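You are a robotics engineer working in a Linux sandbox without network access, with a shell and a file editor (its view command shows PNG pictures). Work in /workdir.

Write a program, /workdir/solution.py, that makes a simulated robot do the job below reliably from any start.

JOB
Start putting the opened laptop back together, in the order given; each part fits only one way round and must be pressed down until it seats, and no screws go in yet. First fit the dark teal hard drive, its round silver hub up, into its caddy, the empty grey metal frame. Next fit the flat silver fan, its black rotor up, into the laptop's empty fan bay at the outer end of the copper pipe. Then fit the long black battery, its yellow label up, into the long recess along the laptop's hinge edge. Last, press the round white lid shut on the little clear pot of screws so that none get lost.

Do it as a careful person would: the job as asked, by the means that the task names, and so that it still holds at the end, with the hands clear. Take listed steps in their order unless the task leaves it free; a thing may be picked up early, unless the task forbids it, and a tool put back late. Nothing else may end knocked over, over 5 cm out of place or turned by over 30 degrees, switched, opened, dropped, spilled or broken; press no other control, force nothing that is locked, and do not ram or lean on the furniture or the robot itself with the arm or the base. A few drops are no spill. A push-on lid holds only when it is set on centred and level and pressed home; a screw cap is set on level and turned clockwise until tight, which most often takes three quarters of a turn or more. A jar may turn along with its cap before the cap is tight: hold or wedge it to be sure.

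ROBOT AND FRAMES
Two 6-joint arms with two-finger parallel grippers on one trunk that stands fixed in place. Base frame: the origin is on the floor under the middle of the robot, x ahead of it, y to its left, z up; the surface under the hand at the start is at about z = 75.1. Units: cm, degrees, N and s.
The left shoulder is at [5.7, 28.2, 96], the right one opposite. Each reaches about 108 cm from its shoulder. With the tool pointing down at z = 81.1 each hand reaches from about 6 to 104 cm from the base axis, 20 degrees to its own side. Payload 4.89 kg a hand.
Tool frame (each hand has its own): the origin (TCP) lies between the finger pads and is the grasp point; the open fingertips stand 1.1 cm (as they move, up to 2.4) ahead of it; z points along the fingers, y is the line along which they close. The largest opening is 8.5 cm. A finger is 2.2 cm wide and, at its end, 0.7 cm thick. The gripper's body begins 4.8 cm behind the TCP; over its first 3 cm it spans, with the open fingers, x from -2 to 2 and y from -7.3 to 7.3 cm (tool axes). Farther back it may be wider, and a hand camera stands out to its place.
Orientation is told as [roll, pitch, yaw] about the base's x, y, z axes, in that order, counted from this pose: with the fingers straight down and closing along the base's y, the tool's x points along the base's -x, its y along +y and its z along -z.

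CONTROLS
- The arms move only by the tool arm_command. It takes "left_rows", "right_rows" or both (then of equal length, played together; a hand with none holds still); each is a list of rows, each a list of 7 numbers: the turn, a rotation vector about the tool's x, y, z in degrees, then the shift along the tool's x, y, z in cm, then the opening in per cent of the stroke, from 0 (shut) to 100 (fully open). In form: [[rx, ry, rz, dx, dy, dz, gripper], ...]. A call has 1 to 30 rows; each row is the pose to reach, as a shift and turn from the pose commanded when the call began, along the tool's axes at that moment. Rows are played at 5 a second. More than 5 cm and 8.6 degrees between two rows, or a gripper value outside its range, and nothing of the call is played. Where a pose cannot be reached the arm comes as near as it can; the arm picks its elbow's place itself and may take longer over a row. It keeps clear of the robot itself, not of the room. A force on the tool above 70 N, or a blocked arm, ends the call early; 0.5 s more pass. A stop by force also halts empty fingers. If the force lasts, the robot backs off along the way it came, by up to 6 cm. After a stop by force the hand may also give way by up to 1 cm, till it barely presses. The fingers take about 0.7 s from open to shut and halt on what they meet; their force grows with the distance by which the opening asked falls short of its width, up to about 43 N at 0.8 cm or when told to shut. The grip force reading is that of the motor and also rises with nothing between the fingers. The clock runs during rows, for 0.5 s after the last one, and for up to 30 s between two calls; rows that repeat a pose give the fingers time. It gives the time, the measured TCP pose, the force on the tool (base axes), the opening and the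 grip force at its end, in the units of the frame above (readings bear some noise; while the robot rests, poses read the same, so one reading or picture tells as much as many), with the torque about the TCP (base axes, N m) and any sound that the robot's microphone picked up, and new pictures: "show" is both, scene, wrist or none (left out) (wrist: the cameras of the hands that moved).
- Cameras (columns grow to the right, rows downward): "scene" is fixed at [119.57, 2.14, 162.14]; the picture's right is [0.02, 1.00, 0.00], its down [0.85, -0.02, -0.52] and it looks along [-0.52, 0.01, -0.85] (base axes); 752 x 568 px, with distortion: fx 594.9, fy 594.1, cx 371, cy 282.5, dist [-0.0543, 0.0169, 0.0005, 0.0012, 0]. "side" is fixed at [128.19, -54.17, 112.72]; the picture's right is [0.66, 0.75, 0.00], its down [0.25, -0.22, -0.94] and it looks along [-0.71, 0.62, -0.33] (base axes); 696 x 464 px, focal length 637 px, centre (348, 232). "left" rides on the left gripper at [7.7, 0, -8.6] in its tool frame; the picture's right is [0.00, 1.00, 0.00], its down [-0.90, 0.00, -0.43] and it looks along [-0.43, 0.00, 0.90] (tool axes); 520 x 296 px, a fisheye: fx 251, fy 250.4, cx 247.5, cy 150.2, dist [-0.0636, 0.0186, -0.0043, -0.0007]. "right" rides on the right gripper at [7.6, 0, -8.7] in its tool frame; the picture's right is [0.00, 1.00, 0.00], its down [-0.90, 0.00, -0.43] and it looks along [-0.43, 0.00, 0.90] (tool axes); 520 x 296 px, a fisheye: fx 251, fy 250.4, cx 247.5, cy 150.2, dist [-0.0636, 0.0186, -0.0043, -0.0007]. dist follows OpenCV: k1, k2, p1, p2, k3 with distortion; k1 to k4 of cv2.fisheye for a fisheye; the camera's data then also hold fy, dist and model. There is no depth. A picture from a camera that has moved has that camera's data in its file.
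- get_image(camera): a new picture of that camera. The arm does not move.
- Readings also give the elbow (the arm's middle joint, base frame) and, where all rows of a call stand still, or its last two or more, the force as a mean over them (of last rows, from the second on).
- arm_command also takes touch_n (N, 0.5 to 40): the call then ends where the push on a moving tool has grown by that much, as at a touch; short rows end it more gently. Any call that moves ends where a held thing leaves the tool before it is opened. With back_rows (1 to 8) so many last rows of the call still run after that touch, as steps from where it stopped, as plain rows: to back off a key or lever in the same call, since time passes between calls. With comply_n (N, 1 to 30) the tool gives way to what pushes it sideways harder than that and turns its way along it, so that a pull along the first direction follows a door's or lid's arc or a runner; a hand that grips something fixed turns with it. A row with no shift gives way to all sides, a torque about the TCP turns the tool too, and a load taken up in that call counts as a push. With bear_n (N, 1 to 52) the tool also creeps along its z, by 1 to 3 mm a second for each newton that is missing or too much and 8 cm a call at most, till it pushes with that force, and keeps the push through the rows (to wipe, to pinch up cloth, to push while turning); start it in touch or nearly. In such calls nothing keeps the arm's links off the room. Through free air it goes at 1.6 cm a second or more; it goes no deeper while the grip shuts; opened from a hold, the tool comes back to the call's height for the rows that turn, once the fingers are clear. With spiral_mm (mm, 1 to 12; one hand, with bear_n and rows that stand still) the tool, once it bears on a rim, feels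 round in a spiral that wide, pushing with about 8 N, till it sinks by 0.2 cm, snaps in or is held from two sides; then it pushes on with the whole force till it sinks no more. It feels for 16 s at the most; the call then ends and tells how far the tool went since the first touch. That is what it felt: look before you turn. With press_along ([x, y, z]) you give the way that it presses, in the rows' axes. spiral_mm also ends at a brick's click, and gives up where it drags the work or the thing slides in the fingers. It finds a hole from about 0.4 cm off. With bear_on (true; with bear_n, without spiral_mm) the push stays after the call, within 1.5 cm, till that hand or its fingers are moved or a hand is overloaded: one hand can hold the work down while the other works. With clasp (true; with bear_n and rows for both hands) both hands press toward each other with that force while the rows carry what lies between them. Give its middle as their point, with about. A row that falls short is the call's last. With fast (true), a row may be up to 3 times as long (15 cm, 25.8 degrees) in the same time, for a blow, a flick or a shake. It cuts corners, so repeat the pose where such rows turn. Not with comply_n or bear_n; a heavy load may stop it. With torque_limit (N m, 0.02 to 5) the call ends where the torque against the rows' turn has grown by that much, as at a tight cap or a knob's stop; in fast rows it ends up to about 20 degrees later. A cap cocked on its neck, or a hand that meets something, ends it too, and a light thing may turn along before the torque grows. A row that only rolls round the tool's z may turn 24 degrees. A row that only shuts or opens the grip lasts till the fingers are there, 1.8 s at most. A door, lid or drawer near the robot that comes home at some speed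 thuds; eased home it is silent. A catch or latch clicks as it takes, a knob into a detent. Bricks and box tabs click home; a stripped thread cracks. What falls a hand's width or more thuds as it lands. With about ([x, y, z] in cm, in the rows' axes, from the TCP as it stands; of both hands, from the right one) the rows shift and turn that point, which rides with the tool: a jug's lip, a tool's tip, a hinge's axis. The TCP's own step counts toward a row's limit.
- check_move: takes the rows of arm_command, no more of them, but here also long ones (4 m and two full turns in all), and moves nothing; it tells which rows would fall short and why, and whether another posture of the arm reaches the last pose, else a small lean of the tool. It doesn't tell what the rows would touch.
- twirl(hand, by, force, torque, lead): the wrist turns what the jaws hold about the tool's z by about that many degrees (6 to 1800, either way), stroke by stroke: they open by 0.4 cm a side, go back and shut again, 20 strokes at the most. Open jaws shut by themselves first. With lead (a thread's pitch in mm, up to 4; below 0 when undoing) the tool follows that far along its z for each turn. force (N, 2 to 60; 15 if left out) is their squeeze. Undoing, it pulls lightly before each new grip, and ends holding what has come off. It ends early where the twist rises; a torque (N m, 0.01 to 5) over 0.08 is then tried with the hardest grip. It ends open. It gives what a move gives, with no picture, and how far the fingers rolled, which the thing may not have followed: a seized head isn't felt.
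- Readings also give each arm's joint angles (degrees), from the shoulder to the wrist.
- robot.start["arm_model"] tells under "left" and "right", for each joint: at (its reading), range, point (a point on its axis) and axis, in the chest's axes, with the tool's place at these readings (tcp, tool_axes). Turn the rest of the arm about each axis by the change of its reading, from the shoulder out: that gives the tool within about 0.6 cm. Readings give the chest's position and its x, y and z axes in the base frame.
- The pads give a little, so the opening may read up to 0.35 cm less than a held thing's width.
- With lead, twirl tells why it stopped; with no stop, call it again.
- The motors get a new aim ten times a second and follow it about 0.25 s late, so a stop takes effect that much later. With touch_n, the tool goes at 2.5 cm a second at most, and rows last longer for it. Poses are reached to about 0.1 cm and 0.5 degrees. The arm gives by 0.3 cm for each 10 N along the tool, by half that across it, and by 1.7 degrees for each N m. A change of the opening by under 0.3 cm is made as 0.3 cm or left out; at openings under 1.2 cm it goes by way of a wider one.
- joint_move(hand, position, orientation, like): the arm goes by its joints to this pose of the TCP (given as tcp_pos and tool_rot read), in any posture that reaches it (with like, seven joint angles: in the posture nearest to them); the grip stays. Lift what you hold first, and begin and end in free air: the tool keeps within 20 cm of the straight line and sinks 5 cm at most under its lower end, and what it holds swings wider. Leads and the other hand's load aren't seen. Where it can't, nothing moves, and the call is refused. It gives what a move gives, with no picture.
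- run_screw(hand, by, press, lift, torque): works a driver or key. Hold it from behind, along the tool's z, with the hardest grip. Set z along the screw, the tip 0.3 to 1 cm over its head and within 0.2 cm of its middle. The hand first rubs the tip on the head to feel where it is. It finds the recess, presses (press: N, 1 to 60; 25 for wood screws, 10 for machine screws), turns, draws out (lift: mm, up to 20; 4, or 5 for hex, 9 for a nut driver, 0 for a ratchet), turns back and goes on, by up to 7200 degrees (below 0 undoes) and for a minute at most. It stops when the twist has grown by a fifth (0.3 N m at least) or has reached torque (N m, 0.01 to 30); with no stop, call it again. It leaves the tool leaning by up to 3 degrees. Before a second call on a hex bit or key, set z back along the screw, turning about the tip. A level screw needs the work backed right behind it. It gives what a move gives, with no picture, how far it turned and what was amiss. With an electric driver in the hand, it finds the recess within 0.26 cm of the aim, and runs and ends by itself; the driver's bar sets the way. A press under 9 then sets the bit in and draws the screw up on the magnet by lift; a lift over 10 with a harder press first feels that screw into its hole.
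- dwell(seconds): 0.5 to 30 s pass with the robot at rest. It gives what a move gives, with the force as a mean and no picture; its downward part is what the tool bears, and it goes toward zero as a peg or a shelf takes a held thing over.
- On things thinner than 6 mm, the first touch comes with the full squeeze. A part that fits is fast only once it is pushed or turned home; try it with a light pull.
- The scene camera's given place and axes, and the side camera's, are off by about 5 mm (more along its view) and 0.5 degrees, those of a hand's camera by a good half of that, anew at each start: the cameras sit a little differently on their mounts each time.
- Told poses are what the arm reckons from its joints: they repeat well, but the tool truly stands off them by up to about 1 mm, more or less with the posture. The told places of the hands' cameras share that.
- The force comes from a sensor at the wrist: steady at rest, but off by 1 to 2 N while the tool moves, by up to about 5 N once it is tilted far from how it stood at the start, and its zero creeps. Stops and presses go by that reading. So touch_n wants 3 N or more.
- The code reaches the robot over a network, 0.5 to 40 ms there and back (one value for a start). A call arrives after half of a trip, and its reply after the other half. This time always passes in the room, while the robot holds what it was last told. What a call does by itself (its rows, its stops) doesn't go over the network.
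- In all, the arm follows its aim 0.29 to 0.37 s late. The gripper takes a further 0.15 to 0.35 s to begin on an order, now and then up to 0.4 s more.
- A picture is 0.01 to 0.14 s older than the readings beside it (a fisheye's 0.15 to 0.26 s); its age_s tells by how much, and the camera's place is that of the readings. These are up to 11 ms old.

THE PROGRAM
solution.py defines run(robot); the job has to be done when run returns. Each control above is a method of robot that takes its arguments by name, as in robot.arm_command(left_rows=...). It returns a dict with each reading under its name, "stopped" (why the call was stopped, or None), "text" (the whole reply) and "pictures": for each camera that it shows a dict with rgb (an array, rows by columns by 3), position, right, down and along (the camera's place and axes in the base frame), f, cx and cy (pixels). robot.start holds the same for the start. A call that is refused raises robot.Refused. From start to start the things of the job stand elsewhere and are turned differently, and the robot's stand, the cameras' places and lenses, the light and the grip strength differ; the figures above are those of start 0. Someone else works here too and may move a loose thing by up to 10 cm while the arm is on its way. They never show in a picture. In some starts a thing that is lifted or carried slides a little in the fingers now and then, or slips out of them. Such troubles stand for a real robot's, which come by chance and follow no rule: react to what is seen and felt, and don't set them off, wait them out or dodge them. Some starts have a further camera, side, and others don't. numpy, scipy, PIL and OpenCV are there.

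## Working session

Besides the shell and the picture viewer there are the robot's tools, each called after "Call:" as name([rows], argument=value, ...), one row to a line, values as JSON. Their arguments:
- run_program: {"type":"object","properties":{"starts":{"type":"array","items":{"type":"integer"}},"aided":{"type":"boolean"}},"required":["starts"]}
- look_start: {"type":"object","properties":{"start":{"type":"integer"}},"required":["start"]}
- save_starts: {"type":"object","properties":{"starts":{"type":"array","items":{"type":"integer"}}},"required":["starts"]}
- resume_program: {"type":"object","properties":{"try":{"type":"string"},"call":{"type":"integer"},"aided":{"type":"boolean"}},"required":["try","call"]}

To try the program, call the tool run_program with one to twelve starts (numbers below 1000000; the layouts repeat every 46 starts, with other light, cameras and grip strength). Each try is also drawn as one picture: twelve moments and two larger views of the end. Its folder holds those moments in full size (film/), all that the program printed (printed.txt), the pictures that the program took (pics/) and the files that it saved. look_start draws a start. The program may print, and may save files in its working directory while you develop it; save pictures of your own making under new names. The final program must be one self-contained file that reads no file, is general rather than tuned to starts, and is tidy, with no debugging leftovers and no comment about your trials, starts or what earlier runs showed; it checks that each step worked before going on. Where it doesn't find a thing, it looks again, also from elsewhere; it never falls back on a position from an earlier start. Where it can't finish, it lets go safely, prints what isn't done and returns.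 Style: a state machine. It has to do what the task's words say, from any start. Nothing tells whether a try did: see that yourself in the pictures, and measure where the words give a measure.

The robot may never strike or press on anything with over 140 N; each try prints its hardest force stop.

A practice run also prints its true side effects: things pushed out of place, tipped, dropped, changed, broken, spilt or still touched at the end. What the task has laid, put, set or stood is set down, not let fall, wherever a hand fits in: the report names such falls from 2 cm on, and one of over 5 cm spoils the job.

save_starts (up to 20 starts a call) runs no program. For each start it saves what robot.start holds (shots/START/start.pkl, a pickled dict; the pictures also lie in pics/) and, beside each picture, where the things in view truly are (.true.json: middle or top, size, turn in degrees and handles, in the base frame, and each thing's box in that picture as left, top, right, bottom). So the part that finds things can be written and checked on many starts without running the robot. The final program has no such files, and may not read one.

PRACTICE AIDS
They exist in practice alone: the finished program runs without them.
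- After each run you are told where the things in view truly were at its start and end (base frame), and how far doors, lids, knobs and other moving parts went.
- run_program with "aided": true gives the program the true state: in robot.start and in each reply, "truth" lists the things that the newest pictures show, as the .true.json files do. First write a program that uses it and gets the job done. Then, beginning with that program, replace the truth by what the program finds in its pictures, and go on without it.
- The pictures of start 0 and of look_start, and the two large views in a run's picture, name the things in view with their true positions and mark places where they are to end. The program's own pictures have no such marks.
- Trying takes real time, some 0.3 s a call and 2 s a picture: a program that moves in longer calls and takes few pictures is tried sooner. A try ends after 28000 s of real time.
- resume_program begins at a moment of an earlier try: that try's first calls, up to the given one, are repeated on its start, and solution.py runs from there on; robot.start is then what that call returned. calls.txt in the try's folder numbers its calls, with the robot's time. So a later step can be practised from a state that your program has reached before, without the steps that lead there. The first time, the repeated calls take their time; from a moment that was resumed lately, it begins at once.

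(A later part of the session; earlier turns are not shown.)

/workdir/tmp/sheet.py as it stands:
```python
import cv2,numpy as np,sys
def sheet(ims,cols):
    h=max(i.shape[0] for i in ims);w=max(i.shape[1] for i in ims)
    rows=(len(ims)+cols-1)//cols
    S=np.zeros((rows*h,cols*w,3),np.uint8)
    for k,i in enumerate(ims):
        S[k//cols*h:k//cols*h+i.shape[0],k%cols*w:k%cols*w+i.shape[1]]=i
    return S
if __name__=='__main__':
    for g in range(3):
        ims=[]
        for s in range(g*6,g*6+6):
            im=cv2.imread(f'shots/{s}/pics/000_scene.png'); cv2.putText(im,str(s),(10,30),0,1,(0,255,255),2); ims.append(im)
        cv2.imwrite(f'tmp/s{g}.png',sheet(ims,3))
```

View /workdir/tmp/s0.png

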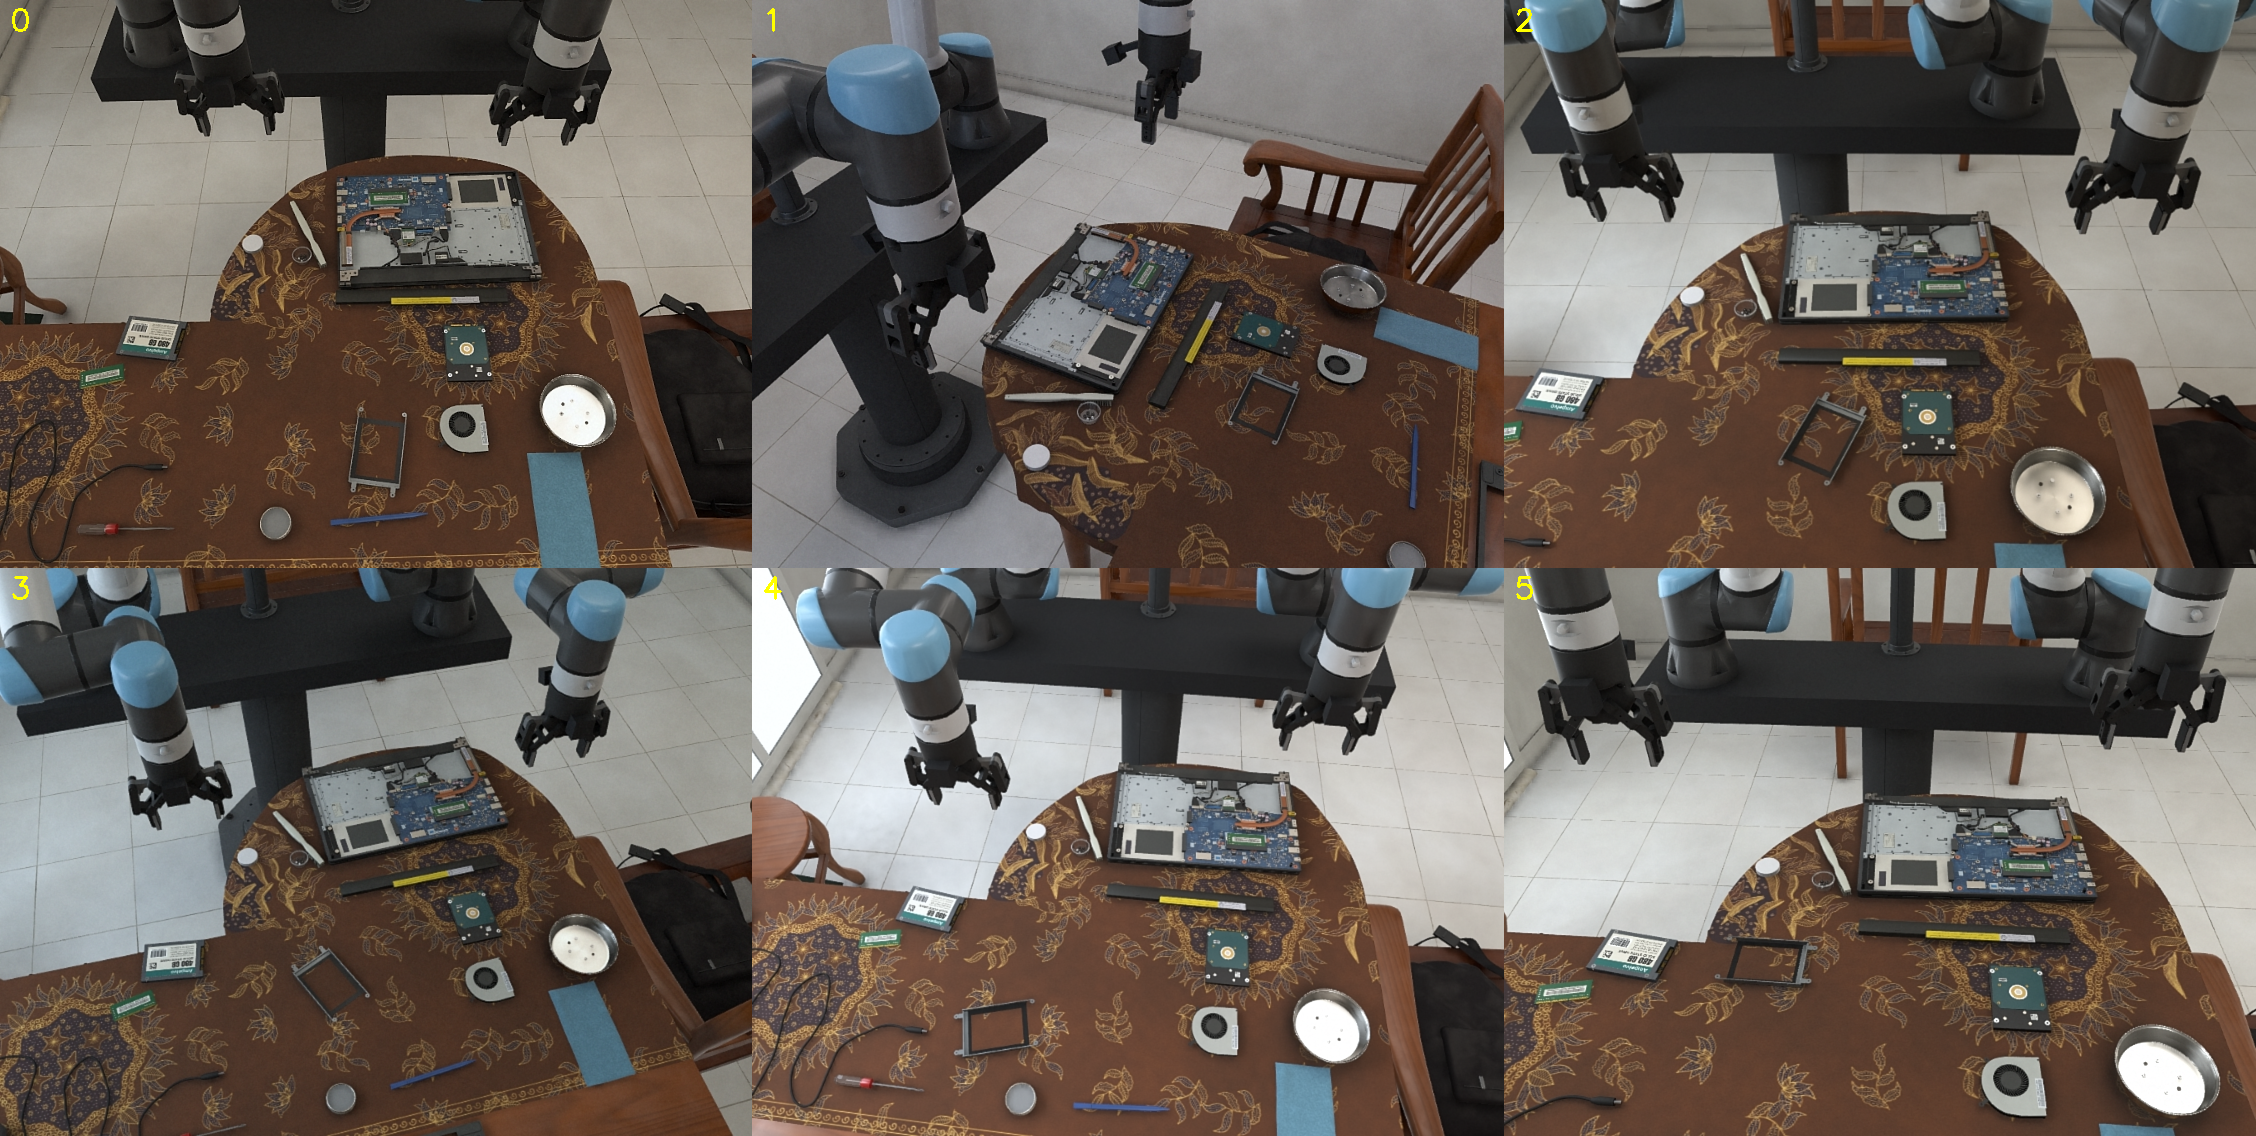

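View /workdir/tmp/s1.png

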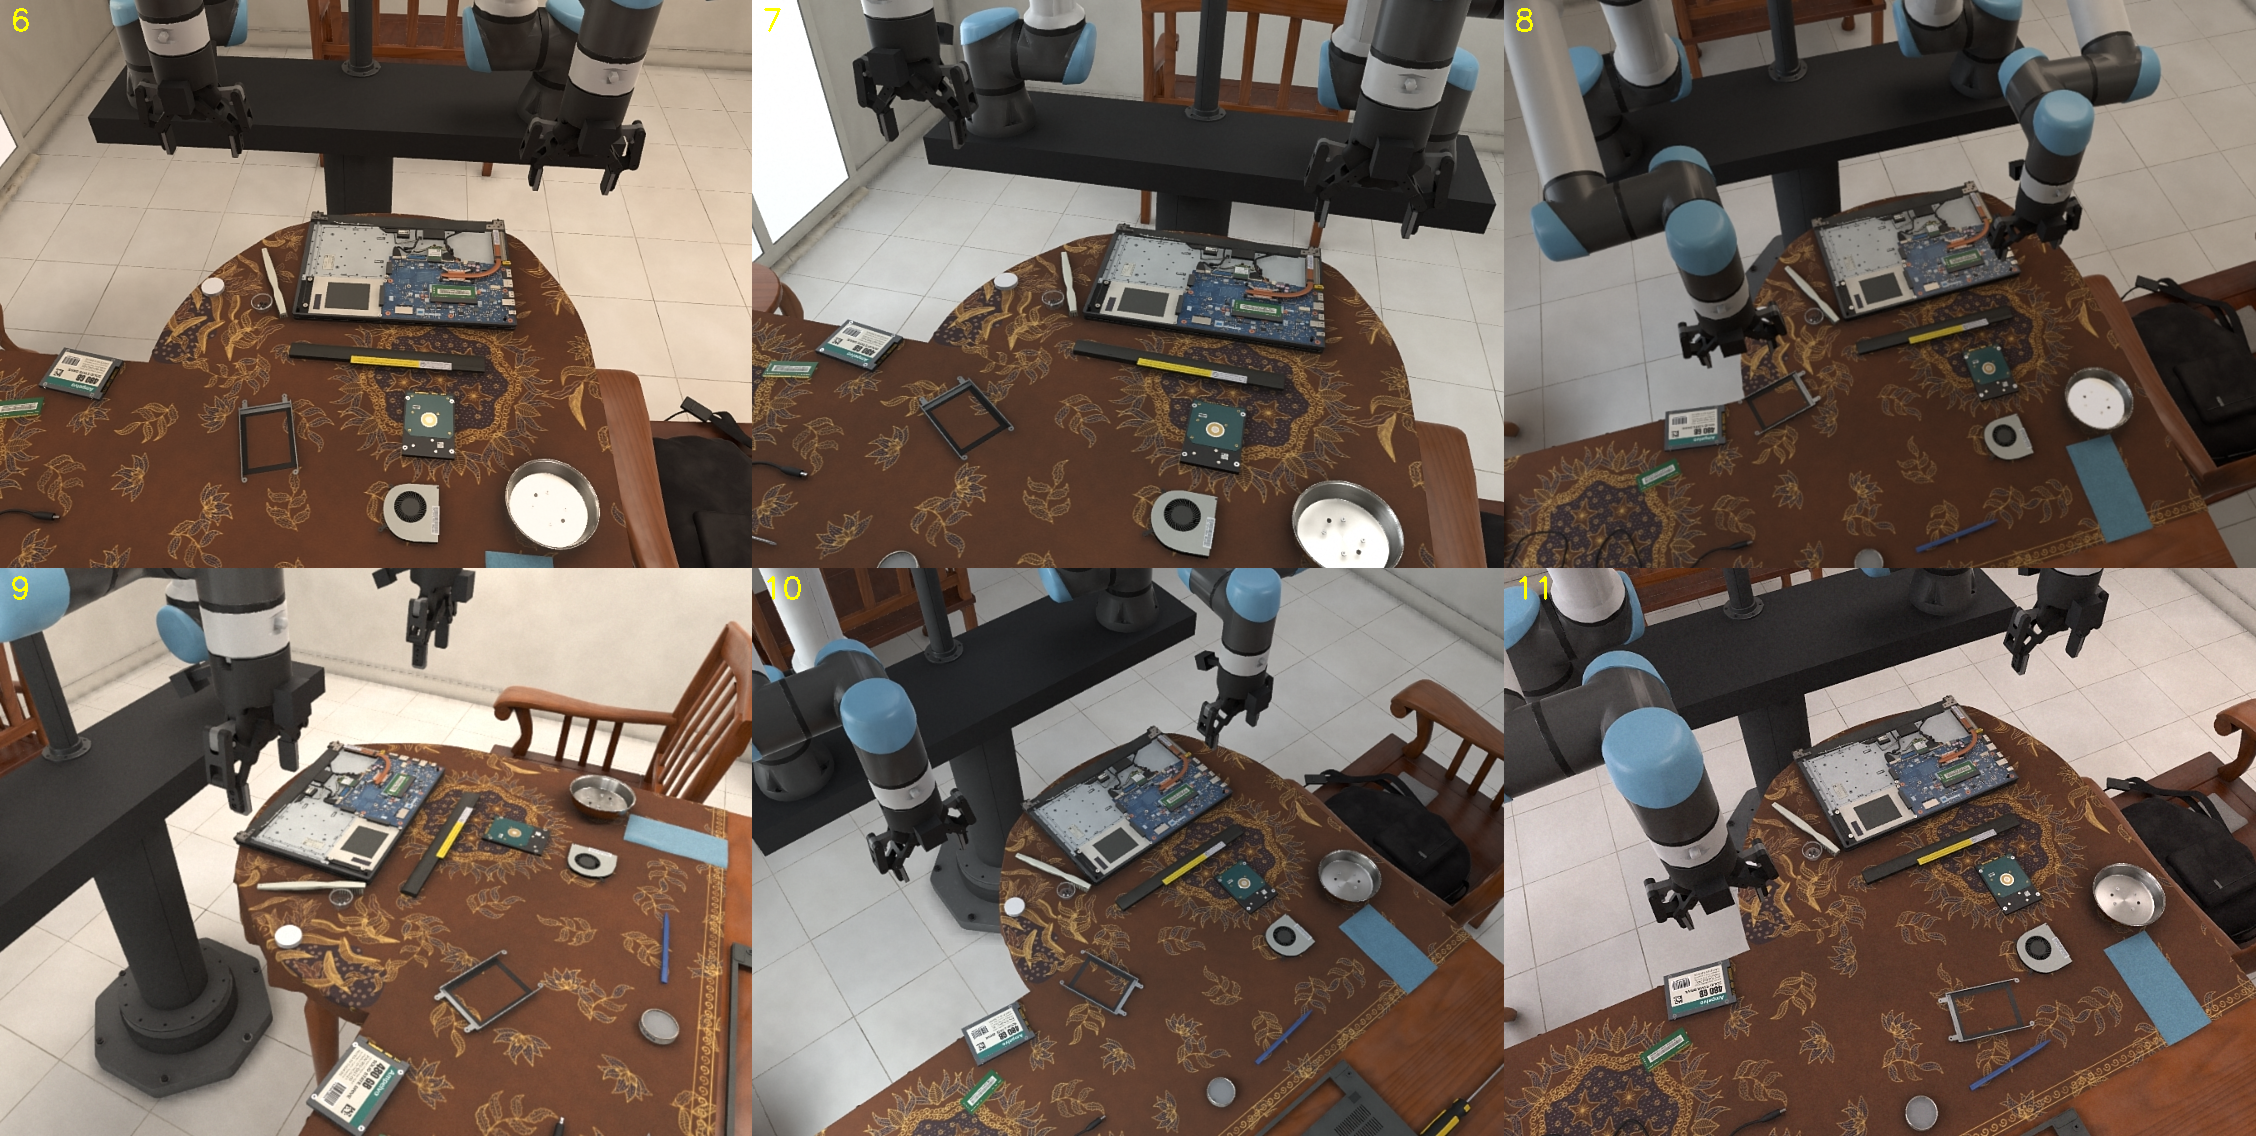

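```bash
cd /workdir; python3 - <<'E'
import json,pickle,os,glob
for s in range(46):
    T={}
    for f in glob.glob(f'/workdir/shots/{s}/pics/*.true.json'):
        T.update({t['name']:t for t in json.load(open(f))['things']})
    d=pickle.load(open(f'/workdir/shots/{s}/start.pkl','rb'))
    print(s,len(d['pictures']),' | '.join(f"{n.split()[-1]} {T[n]['centre'][:2]} {T[n].get('yaw')}" if n in T else n+' X' for n in ['opened laptop','drive caddy','hard drive','laptop fan','fan rotor','laptop battery','screw pot','screw pot lid']))
E
```

```text
0 4 laptop [54.1, 14.6] 91.0 | caddy [94.7, 3.3] -9.0 | drive [79.0, 18.0] 0.0 | fan [91.6, 15.8] -90.0 | rotor [91.0, 16.0] None | battery [68.6, 11.4] -90.0 | pot [60.3, -9.0] -90.0 | lid [57.0, -18.0] -90.0
1 4 laptop [54.6, 8.3] -89.0 | caddy [87.8, -0.8] 87.0 | drive [84.0, 13.0] 0.0 | laptop fan X | fan rotor X | battery [73.6, 6.4] -90.0 | pot [65.3, -14.0] -90.0 | lid [62.0, -23.0] -90.0
2 4 laptop [49.6, 18.3] -89.0 | caddy [81.5, 9.5] 156.0 | drive [79.0, 23.0] 0.0 | laptop fan X | rotor [91.0, 21.0] None | battery [68.6, 16.4] -90.0 | pot [60.3, -4.0] -90.0 | lid [57.0, -13.0] -90.0
3 4 laptop [54.6, 18.3] -89.0 | caddy [90.4, -3.8] -155.0 | drive [84.0, 23.0] 0.0 | fan [96.6, 20.8] -90.0 | rotor [96.0, 21.0] None | battery [73.6, 16.4] -90.0 | pot [65.3, -4.0] -90.0 | lid [62.0, -13.0] -90.0
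4 4 laptop [54.6, 13.3] -89.0 | caddy [99.8, -17.0] -75.0 | drive [84.0, 18.0] 0.0 | laptop fan X | fan rotor X | battery [73.6, 11.4] -90.0 | pot [65.3, -9.0] -90.0 | lid [62.0, -18.0] -90.0
5 4 laptop [54.6, 13.3] -89.0 | caddy [80.4, -14.6] 89.0 | drive [84.0, 18.0] 0.0 | laptop fan X | fan rotor X | battery [73.6, 11.4] -90.0 | pot [65.3, -9.0] -90.0 | lid [62.0, -18.0] -90.0
6 4 laptop [49.6, 13.3] -89.0 | caddy [82.9, -3.6] -165.0 | drive [79.0, 18.0] 0.0 | laptop fan X | fan rotor X | battery [68.6, 11.4] -90.0 | pot [60.3, -9.0] -90.0 | lid [57.0, -18.0] -90.0
7 4 laptop [44.6, 8.3] -89.0 | caddy [78.7, -18.1] -126.0 | drive [74.0, 13.0] 0.0 | laptop fan X | fan rotor X | battery [63.6, 6.4] -90.0 | pot [55.3, -14.0] -90.0 | lid [52.0, -23.0] -90.0
8 4 laptop [44.6, 13.3] -89.0 | caddy [69.7, -18.3] 105.0 | drive [74.0, 18.0] 0.0 | laptop fan X | fan rotor X | battery [63.6, 11.4] -90.0 | pot [55.3, -9.0] -90.0 | lid [52.0, -18.0] -90.0
9 4 laptop [44.6, 13.3] -89.0 | caddy [79.4, -14.8] -120.0 | drive [74.0, 18.0] 0.0 | laptop fan X | rotor [86.0, 16.0] None | battery [63.6, 11.4] -90.0 | pot [55.3, -9.0] -90.0 | lid [52.0, -18.0] -90.0
10 4 laptop [49.6, 8.3] -89.0 | caddy [78.8, -19.5] 22.0 | drive [79.0, 13.0] 0.0 | fan [91.6, 10.8] -90.0 | rotor [91.0, 11.0] None | battery [68.6, 6.4] -90.0 | pot [60.3, -14.0] -90.0 | lid [57.0, -23.0] -90.0
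11 4 laptop [44.6, 13.3] -89.0 | caddy [91.0, 3.7] -103.0 | drive [74.0, 18.0] 0.0 | laptop fan X | fan rotor X | battery [63.6, 11.4] -90.0 | pot [55.3, -9.0] -90.0 | lid [52.0, -18.0] -90.0
12 4 laptop [49.6, 13.3] -89.0 | caddy [78.7, 7.7] 168.0 | drive [79.0, 18.0] 0.0 | laptop fan X | fan rotor X | laptop battery X | pot [60.3, -9.0] -90.0 | lid [57.0, -18.0] -90.0
13 4 laptop [54.6, 18.3] -89.0 | caddy [77.2, -5.9] -7.0 | drive [84.0, 23.0] 0.0 | laptop fan X | fan rotor X | battery [73.6, 16.4] -90.0 | pot [65.3, -4.0] -90.0 | lid [62.0, -13.0] -90.0
14 4 laptop [49.6, 8.3] -89.0 | caddy [90.2, -19.7] -136.0 | drive [79.0, 13.0] 0.0 | fan [91.6, 10.8] -90.0 | rotor [91.0, 11.0] None | battery [68.6, 6.4] -90.0 | pot [60.3, -14.0] -90.0 | lid [57.0, -23.0] -90.0
15 4 laptop [54.6, 8.3] -89.0 | caddy [88.6, -2.4] 128.0 | drive [84.0, 13.0] 0.0 | fan [96.6, 10.8] -90.0 | rotor [96.0, 11.0] None | battery [73.6, 6.4] -90.0 | pot [65.3, -14.0] -90.0 | lid [62.0, -23.0] -90.0
16 4 laptop [49.6, 13.3] -89.0 | caddy [84.9, -3.1] 131.0 | drive [79.0, 18.0] 0.0 | laptop fan X | rotor [91.0, 16.0] None | battery [68.6, 11.4] -90.0 | pot [60.3, -9.0] -90.0 | lid [57.0, -18.0] -90.0
17 4 laptop [54.6, 13.3] -89.0 | caddy [94.0, -6.7] 57.0 | drive [84.0, 18.0] 0.0 | fan [96.6, 15.8] -90.0 | rotor [96.0, 16.0] None | battery [73.6, 11.4] -90.0 | pot [65.3, -9.0] -90.0 | lid [62.0, -18.0] -90.0
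18 4 laptop [44.6, 13.3] -89.0 | caddy [84.1, -12.8] 9.0 | drive [74.0, 18.0] 0.0 | fan [86.6, 15.8] -90.0 | rotor [86.0, 16.0] None | battery [63.6, 11.4] -90.0 | pot [55.3, -9.0] -90.0 | lid [52.0, -18.0] -90.0
19 4 laptop [44.6, 18.3] -89.0 | caddy [79.0, -1.4] 151.0 | drive [74.0, 23.0] 0.0 | laptop fan X | fan rotor X | battery [63.6, 16.4] -90.0 | pot [55.3, -4.0] -90.0 | lid [52.0, -13.0] -90.0
20 4 laptop [49.6, 18.3] -89.0 | caddy [81.7, -4.5] 48.0 | drive [79.0, 23.0] 0.0 | laptop fan X | fan rotor X | battery [68.6, 16.4] -90.0 | pot [60.3, -4.0] -90.0 | lid [57.0, -13.0] -90.0
21 4 laptop [49.6, 18.3] -89.0 | caddy [74.9, -13.1] -132.0 | drive [79.0, 23.0] 0.0 | fan [91.6, 20.8] -90.0 | rotor [91.0, 21.0] None | battery [68.6, 16.4] -90.0 | pot [60.3, -4.0] -90.0 | lid [57.0, -13.0] -90.0
22 4 laptop [54.6, 13.3] -89.0 | caddy [81.5, -12.4] 167.0 | drive [84.0, 18.0] 0.0 | laptop fan X | fan rotor X | battery [73.6, 11.4] -90.0 | pot [65.3, -9.0] -90.0 | screw pot lid X
23 4 laptop [49.6, 13.3] -89.0 | caddy [92.4, -5.5] 121.0 | drive [79.0, 18.0] 0.0 | fan [91.6, 15.8] -90.0 | rotor [91.0, 16.0] None | battery [68.6, 11.4] -90.0 | pot [60.3, -9.0] -90.0 | lid [57.0, -18.0] -90.0
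24 4 laptop [49.6, 18.3] -89.0 | caddy [84.0, -12.3] 77.0 | drive [79.0, 23.0] 0.0 | fan [91.6, 20.8] -90.0 | rotor [91.0, 21.0] None | battery [68.6, 16.4] -90.0 | pot [60.3, -4.0] -90.0 | lid [57.0, -13.0] -90.0
25 4 laptop [49.6, 18.3] -89.0 | caddy [88.5, 8.0] 162.0 | drive [79.0, 23.0] 0.0 | laptop fan X | fan rotor X | battery [68.6, 16.4] -90.0 | pot [60.3, -4.0] -90.0 | lid [57.0, -13.0] -90.0
26 4 laptop [49.6, 18.3] -89.0 | caddy [82.8, 7.7] -62.0 | drive [79.0, 23.0] 0.0 | laptop fan X | rotor [91.0, 21.0] None | battery [68.6, 16.4] -90.0 | pot [60.3, -4.0] -90.0 | lid [57.0, -13.0] -90.0
27 4 laptop [49.6, 13.3] -89.0 | caddy [89.0, 0.4] 159.0 | drive [79.0, 18.0] 0.0 | fan [91.6, 15.8] -90.0 | rotor [91.0, 16.0] None | battery [68.6, 11.4] -90.0 | pot [60.3, -9.0] -90.0 | lid [57.0, -18.0] -90.0
28 4 laptop [49.6, 13.3] -89.0 | caddy [79.9, 8.4] -173.0 | drive [79.0, 18.0] 0.0 | laptop fan X | fan rotor X | battery [68.6, 11.4] -90.0 | pot [60.3, -9.0] -90.0 | lid [57.0, -18.0] -90.0
29 4 laptop [54.6, 13.3] -89.0 | caddy [94.2, -18.8] -160.0 | drive [84.0, 18.0] 0.0 | fan [96.6, 15.8] -90.0 | rotor [96.0, 16.0] None | battery [73.6, 11.4] -90.0 | pot [65.3, -9.0] -90.0 | screw pot lid X
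30 4 laptop [49.6, 18.3] -89.0 | caddy [86.9, -10.8] -106.0 | drive [79.0, 23.0] 0.0 | laptop fan X | rotor [91.0, 21.0] None | battery [68.6, 16.4] -90.0 | pot [60.3, -4.0] -90.0 | lid [57.0, -13.0] -90.0
31 4 laptop [54.6, 8.4] -89.0 | caddy [85.4, -23.6] -92.0 | drive [84.0, 13.0] 0.0 | laptop fan X | fan rotor X | battery [73.6, 6.4] -90.0 | pot [65.3, -14.0] -90.0 | lid [62.0, -23.0] -90.0
32 4 laptop [44.6, 13.3] -89.0 | caddy [84.8, -0.1] 73.0 | drive [74.0, 18.0] 0.0 | laptop fan X | rotor [86.0, 16.0] None | battery [63.6, 11.4] -90.0 | pot [55.3, -9.0] -90.0 | lid [52.0, -18.0] -90.0
33 4 laptop [49.6, 13.3] -89.0 | caddy [84.4, -16.2] -123.0 | drive [79.0, 18.0] 0.0 | fan [91.6, 15.8] -90.0 | rotor [91.0, 16.0] None | battery [68.6, 11.4] -90.0 | pot [60.3, -9.0] -90.0 | lid [57.0, -18.0] -90.0
34 4 laptop [49.6, 13.3] -89.0 | caddy [85.9, -6.0] 43.0 | drive [79.0, 18.0] 0.0 | laptop fan X | fan rotor X | battery [68.6, 11.4] -90.0 | pot [60.3, -9.0] -90.0 | lid [57.0, -18.0] -90.0
35 4 laptop [49.6, 13.3] -89.0 | caddy [77.9, -19.2] -24.0 | drive [79.0, 18.0] 0.0 | laptop fan X | rotor [91.0, 16.0] None | battery [68.6, 11.4] -90.0 | pot [60.3, -9.0] -90.0 | lid [57.0, -18.0] -90.0
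36 4 laptop [49.6, 8.3] -89.0 | caddy [78.1, -15.5] -116.0 | drive [79.0, 13.0] 0.0 | fan [91.6, 10.8] -90.0 | rotor [91.0, 11.0] None | battery [68.6, 6.4] -90.0 | pot [60.3, -14.0] -90.0 | lid [57.0, -23.0] -90.0
37 4 laptop [51.4, 22.6] -94.0 | caddy [93.1, -1.6] -146.0 | drive [79.0, 23.0] 0.0 | laptop fan X | rotor [91.0, 21.0] None | battery [68.6, 16.4] -90.0 | pot [60.3, -4.0] -90.0 | lid [57.0, -13.0] -90.0
38 4 laptop [49.6, 13.3] -89.0 | caddy [87.5, -1.4] -128.0 | drive [79.0, 18.0] 0.0 | laptop fan X | fan rotor X | battery [68.6, 11.4] -90.0 | pot [60.3, -9.0] -90.0 | lid [57.0, -18.0] -90.0
39 4 laptop [54.6, 13.3] -89.0 | caddy [83.3, -16.1] -54.0 | drive [84.0, 18.0] 0.0 | laptop fan X | fan rotor X | battery [73.6, 11.4] -90.0 | pot [65.3, -9.0] -90.0 | lid [62.0, -18.0] -90.0
40 4 laptop [44.6, 18.3] -89.0 | caddy [68.8, -10.4] -163.0 | drive [74.0, 23.0] 0.0 | laptop fan X | rotor [86.0, 21.0] None | battery [63.6, 16.4] -90.0 | pot [55.3, -4.0] -90.0 | lid [52.0, -13.0] -90.0
41 4 laptop [44.6, 18.3] -89.0 | caddy [77.2, -13.3] -131.0 | drive [74.0, 23.0] 0.0 | laptop fan X | fan rotor X | battery [63.6, 16.4] -90.0 | pot [55.3, -4.0] -90.0 | lid [52.0, -13.0] -90.0
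42 4 laptop [49.6, 13.3] -89.0 | caddy [94.0, -15.4] -43.0 | drive [79.0, 18.0] 0.0 | fan [91.6, 15.8] -90.0 | rotor [91.0, 16.0] None | battery [68.6, 11.4] -90.0 | pot [60.3, -9.0] -90.0 | lid [57.0, -18.0] -90.0
43 4 laptop [54.6, 18.3] -89.0 | caddy [92.0, -1.6] 105.0 | drive [84.0, 23.0] 0.0 | laptop fan X | fan rotor X | battery [73.6, 16.4] -90.0 | pot [65.3, -4.0] -90.0 | lid [62.0, -13.0] -90.0
44 4 laptop [49.6, 8.3] -89.0 | caddy [75.3, -22.8] 47.0 | drive [79.0, 13.0] 0.0 | laptop fan X | rotor [91.0, 11.0] None | battery [68.6, 6.4] -90.0 | pot [60.3, -14.0] -90.0 | lid [57.0, -23.0] -90.0
45 4 laptop [52.5, 21.1] 87.0 | caddy [81.9, 6.7] 140.0 | drive [79.0, 23.0] 0.0 | laptop fan X | fan rotor X | battery [68.6, 16.4] -90.0 | pot [60.3, -4.0] -90.0 | lid [57.0, -13.0] -90.0
```

Call:
look_start(start=3)

```text
time: 0.0
left_tcp_pos: [69.87, 39.59, 96.89]
left_tool_rot: [0.0, 0.0, 0.0]
left_wrist_force: [0.0, 0.0, 0.0]
left_moment: [0.0, 0.0, 0.0]
left_grip_width: 8.53
left_grasp_force: 0.0
left_joint angles: [-10.0, 22.1, 0.0, 89.3, 111.4, 90.0, -9.9]
left_elbow: [21.9, 44.07, 135.41]
right_tcp_pos: [68.41, -20.34, 96.46]
right_tool_rot: [0.0, 0.0, 0.0]
right_wrist_force: [0.0, 0.0, 0.0]
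right_moment: [0.0, 0.0, 0.0]
right_grip_width: 8.53
right_grasp_force: 0.0
right_joint angles: [7.4, 25.1, 0.0, 85.6, 110.7, 90.0, 7.5]
right_elbow: [23.79, -39.01, 134.51]
chest position: [-0.01, 0.01, 96.0]
chest axes: [[1.0, -0.0002, 0.0], [0.0002, 1.0, 0.0], [0.0, 0.0, 1.0]]
pictures: runs/004_start3/pics/000_scene.png, runs/004_start3/pics/000_right.png, runs/004_start3/pics/000_left.png, runs/004_start3/pics/000_side.png
```

View /workdir/runs/004_start3/pics/000_scene.png

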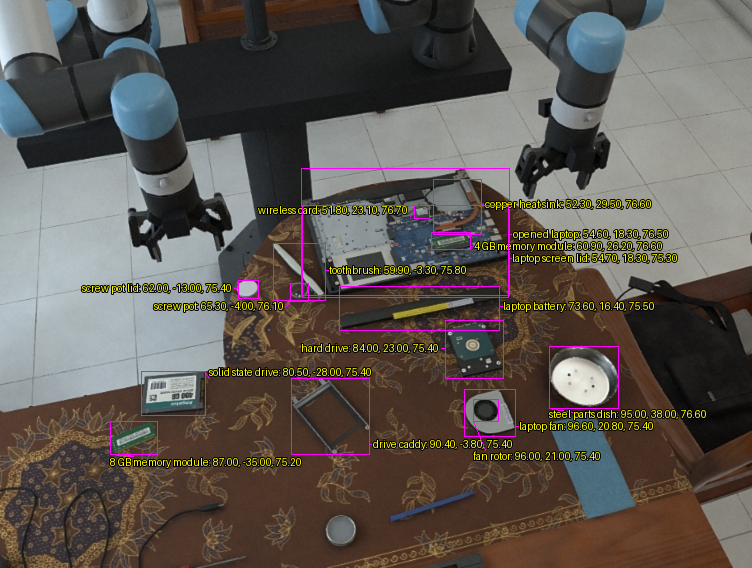

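```bash
cd /workdir; python3 - <<'E'
import cv2,sys
sys.path.insert(0,'tmp')
from sheet import sheet
ims=[]
for s in (3,7,12,18):
    for c in ('left','right'):
        ims.append(cv2.resize(cv2.imread(f'shots/{s}/pics/000_{c}.png'),None,fx=1.5,fy=1.5,interpolation=cv2.INTER_CUBIC))
cv2.imwrite('tmp/a.png',sheet(ims,2))
import json,glob,pickle
for s in range(46):
    d=pickle.load(open(f'/workdir/shots/{s}/start.pkl','rb'))
    P=d['pictures']
    print(s,[(c,P[c]['rgb'].shape[:2],P[c]['f'],P[c].get('model')) for c in P], P['left']['position']-d['left_tcp_pos'])
E
```

```text
0 [('scene', (568, 752), 594.9, 'radial'), ('right', (296, 520), 251.0, 'fisheye'), ('left', (296, 520), 251.0, 'fisheye'), ('side', (464, 696), 637.4, None)] [-7.74  0.    8.57]
1 [('scene', (568, 752), 582.9, 'radial'), ('right', (296, 520), 251.0, 'fisheye'), ('left', (296, 520), 251.0, 'fisheye'), ('side', (464, 696), 637.4, None)] [-7.63  0.03  8.59]
2 [('scene', (568, 752), 659.7, 'radial'), ('right', (296, 520), 251.0, 'fisheye'), ('left', (296, 520), 251.0, 'fisheye'), ('side', (464, 696), 637.4, None)] [-7.66 -0.03  8.6 ]
3 [('scene', (568, 752), 718.6, 'radial'), ('right', (296, 520), 251.0, 'fisheye'), ('left', (296, 520), 251.0, 'fisheye'), ('side', (464, 696), 631.0, None)] [-7.63 -0.02  8.6 ]
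4 [('scene', (568, 752), 577.7, 'radial'), ('right', (296, 520), 251.0, 'fisheye'), ('left', (296, 520), 251.0, 'fisheye'), ('side', (464, 696), 626.2, None)] [-7.63  0.    8.61]
5 [('scene', (568, 752), 666.5, 'radial'), ('right', (296, 520), 251.0, 'fisheye'), ('left', (296, 520), 251.0, 'fisheye'), ('side', (464, 696), 637.4, None)] [-7.71 -0.03  8.57]
6 [('scene', (568, 752), 612.8, 'radial'), ('right', (296, 520), 251.0, 'fisheye'), ('left', (296, 520), 251.0, 'fisheye'), ('side', (464, 696), 637.4, None)] [-7.62  0.    8.57]
7 [('scene', (568, 752), 641.5, 'radial'), ('right', (296, 520), 251.0, 'fisheye'), ('left', (296, 520), 251.0, 'fisheye'), ('side', (464, 696), 566.3, None)] [-7.61 -0.01  8.6 ]
8 [('scene', (568, 752), 718.6, 'radial'), ('right', (296, 520), 251.0, 'fisheye'), ('left', (296, 520), 251.0, 'fisheye'), ('side', (464, 696), 637.4, None)] [-7.6  -0.02  8.62]
9 [('scene', (568, 752), 593.8, 'radial'), ('right', (296, 520), 251.0, 'fisheye'), ('left', (296, 520), 251.0, 'fisheye'), ('side', (464, 696), 637.4, None)] [-7.66 -0.01  8.58]
10 [('scene', (568, 752), 718.6, 'radial'), ('right', (296, 520), 251.0, 'fisheye'), ('left', (296, 520), 251.0, 'fisheye'), ('side', (464, 696), 637.4, None)] [-7.65 -0.01  8.57]
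11 [('scene', (568, 752), 592.9, 'radial'), ('right', (296, 520), 251.0, 'fisheye'), ('left', (296, 520), 251.0, 'fisheye'), ('side', (464, 696), 637.4, None)] [-7.66  0.05  8.62]
12 [('scene', (568, 752), 711.5, 'radial'), ('right', (296, 520), 251.0, 'fisheye'), ('left', (296, 520), 251.0, 'fisheye'), ('side', (464, 696), 637.4, None)] [-7.64 -0.01  8.63]
13 [('scene', (568, 752), 571.8, 'radial'), ('right', (296, 520), 251.0, 'fisheye'), ('left', (296, 520), 251.0, 'fisheye'), ('side', (464, 696), 637.4, None)] [-7.61 -0.03  8.59]
14 [('scene', (568, 752), 537.8, 'radial'), ('right', (296, 520), 251.0, 'fisheye'), ('left', (296, 520), 251.0, 'fisheye'), ('side', (464, 696), 601.0, None)] [-7.62  0.01  8.59]
15 [('scene', (568, 752), 610.7, 'radial'), ('right', (296, 520), 251.0, 'fisheye'), ('left', (296, 520), 251.0, 'fisheye'), ('side', (464, 696), 637.4, None)] [-7.63  0.    8.63]
16 [('scene', (568, 752), 668.3, 'radial'), ('right', (296, 520), 251.0, 'fisheye'), ('left', (296, 520), 251.0, 'fisheye'), ('side', (464, 696), 627.6, None)] [-7.64  0.03  8.58]
17 [('scene', (568, 752), 718.6, 'radial'), ('right', (296, 520), 251.0, 'fisheye'), ('left', (296, 520), 251.0, 'fisheye'), ('side', (464, 696), 637.4, None)] [-7.64 -0.01  8.6 ]
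18 [('scene', (568, 752), 671.1, 'radial'), ('right', (296, 520), 251.0, 'fisheye'), ('left', (296, 520), 251.0, 'fisheye'), ('side', (464, 696), 637.4, None)] [-7.59  0.    8.65]
19 [('scene', (568, 752), 609.3, 'radial'), ('right', (296, 520), 251.0, 'fisheye'), ('left', (296, 520), 251.0, 'fisheye'), ('side', (464, 696), 636.2, None)] [-7.64  0.03  8.59]
20 [('scene', (568, 752), 717.2, 'radial'), ('right', (296, 520), 251.0, 'fisheye'), ('left', (296, 520), 251.0, 'fisheye'), ('side', (464, 696), 637.4, None)] [-7.61 -0.02  8.59]
21 [('scene', (568, 752), 562.7, 'radial'), ('right', (296, 520), 251.0, 'fisheye'), ('left', (296, 520), 251.0, 'fisheye'), ('side', (464, 696), 637.4, None)] [-7.63  0.01  8.62]
22 [('scene', (568, 752), 533.1, 'radial'), ('right', (296, 520), 251.0, 'fisheye'), ('left', (296, 520), 251.0, 'fisheye'), ('side', (464, 696), 518.5, None)] [-7.65  0.    8.6 ]
23 [('scene', (568, 752), 580.3, 'radial'), ('right', (296, 520), 251.0, 'fisheye'), ('left', (296, 520), 251.0, 'fisheye'), ('side', (464, 696), 637.4, None)] [-7.65  0.02  8.56]
24 [('scene', (568, 752), 609.0, 'radial'), ('right', (296, 520), 251.0, 'fisheye'), ('left', (296, 520), 251.0, 'fisheye'), ('side', (464, 696), 580.7, None)] [-7.65  0.    8.61]
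25 [('scene', (568, 752), 659.0, 'radial'), ('right', (296, 520), 251.0, 'fisheye'), ('left', (296, 520), 251.0, 'fisheye'), ('side', (464, 696), 637.4, None)] [-7.66  0.02  8.58]
26 [('scene', (568, 752), 710.7, 'radial'), ('right', (296, 520), 251.0, 'fisheye'), ('left', (296, 520), 251.0, 'fisheye'), ('side', (464, 696), 637.4, None)] [-7.64  0.    8.59]
27 [('scene', (568, 752), 585.0, 'radial'), ('right', (296, 520), 251.0, 'fisheye'), ('left', (296, 520), 251.0, 'fisheye'), ('side', (464, 696), 637.4, None)] [-7.61  0.03  8.59]
28 [('scene', (568, 752), 682.4, 'radial'), ('right', (296, 520), 251.0, 'fisheye'), ('left', (296, 520), 251.0, 'fisheye'), ('side', (464, 696), 588.8, None)] [-7.65  0.02  8.62]
29 [('scene', (568, 752), 718.6, 'radial'), ('right', (296, 520), 251.0, 'fisheye'), ('left', (296, 520), 251.0, 'fisheye'), ('side', (464, 696), 540.0, None)] [-7.65  0.02  8.59]
30 [('scene', (568, 752), 553.9, 'radial'), ('right', (296, 520), 251.0, 'fisheye'), ('left', (296, 520), 251.0, 'fisheye'), ('side', (464, 696), 637.4, None)] [-7.6   0.03  8.61]
31 [('scene', (568, 752), 571.0, 'radial'), ('right', (296, 520), 251.0, 'fisheye'), ('left', (296, 520), 251.0, 'fisheye'), ('side', (464, 696), 587.6, None)] [-7.64  0.    8.61]
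32 [('scene', (568, 752), 593.6, 'radial'), ('right', (296, 520), 251.0, 'fisheye'), ('left', (296, 520), 251.0, 'fisheye'), ('side', (464, 696), 637.4, None)] [-7.64  0.01  8.58]
33 [('scene', (568, 752), 555.3, 'radial'), ('right', (296, 520), 251.0, 'fisheye'), ('left', (296, 520), 251.0, 'fisheye'), ('side', (464, 696), 637.4, None)] [-7.62  0.03  8.6 ]
34 [('scene', (568, 752), 679.1, 'radial'), ('right', (296, 520), 251.0, 'fisheye'), ('left', (296, 520), 251.0, 'fisheye'), ('side', (464, 696), 637.4, None)] [-7.63 -0.02  8.56]
35 [('scene', (568, 752), 718.6, 'radial'), ('right', (296, 520), 251.0, 'fisheye'), ('left', (296, 520), 251.0, 'fisheye'), ('side', (464, 696), 637.4, None)] [-7.64  0.    8.61]
36 [('scene', (568, 752), 718.6, 'radial'), ('right', (296, 520), 251.0, 'fisheye'), ('left', (296, 520), 251.0, 'fisheye'), ('side', (464, 696), 637.4, None)] [-7.64  0.02  8.59]
37 [('scene', (568, 752), 587.0, 'radial'), ('right', (296, 520), 251.0, 'fisheye'), ('left', (296, 520), 251.0, 'fisheye'), ('side', (464, 696), 637.4, None)] [-7.63  0.03  8.62]
38 [('scene', (568, 752), 571.6, 'radial'), ('right', (296, 520), 251.0, 'fisheye'), ('left', (296, 520), 251.0, 'fisheye'), ('side', (464, 696), 627.8, None)] [-7.67 -0.02  8.55]
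39 [('scene', (568, 752), 657.2, 'radial'), ('right', (296, 520), 251.0, 'fisheye'), ('left', (296, 520), 251.0, 'fisheye'), ('side', (464, 696), 637.4, None)] [-7.62  0.02  8.62]
40 [('scene', (568, 752), 718.6, 'radial'), ('right', (296, 520), 251.0, 'fisheye'), ('left', (296, 520), 251.0, 'fisheye'), ('side', (464, 696), 637.4, None)] [-7.61  0.01  8.58]
41 [('scene', (568, 752), 718.6, 'radial'), ('right', (296, 520), 251.0, 'fisheye'), ('left', (296, 520), 251.0, 'fisheye'), ('side', (464, 696), 637.4, None)] [-7.64  0.01  8.6 ]
42 [('scene', (568, 752), 577.7, 'radial'), ('right', (296, 520), 251.0, 'fisheye'), ('left', (296, 520), 251.0, 'fisheye'), ('side', (464, 696), 637.4, None)] [-7.66  0.    8.56]
43 [('scene', (568, 752), 587.3, 'radial'), ('right', (296, 520), 251.0, 'fisheye'), ('left', (296, 520), 251.0, 'fisheye'), ('side', (464, 696), 637.4, None)] [-7.62  0.01  8.61]
44 [('scene', (568, 752), 670.6, 'radial'), ('right', (296, 520), 251.0, 'fisheye'), ('left', (296, 520), 251.0, 'fisheye'), ('side', (464, 696), 637.4, None)] [-7.64  0.01  8.62]
45 [('scene', (568, 752), 704.8, 'radial'), ('right', (296, 520), 251.0, 'fisheye'), ('left', (296, 520), 251.0, 'fisheye'), ('side', (464, 696), 593.4, None)] [-7.63  0.01  8.59]
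```

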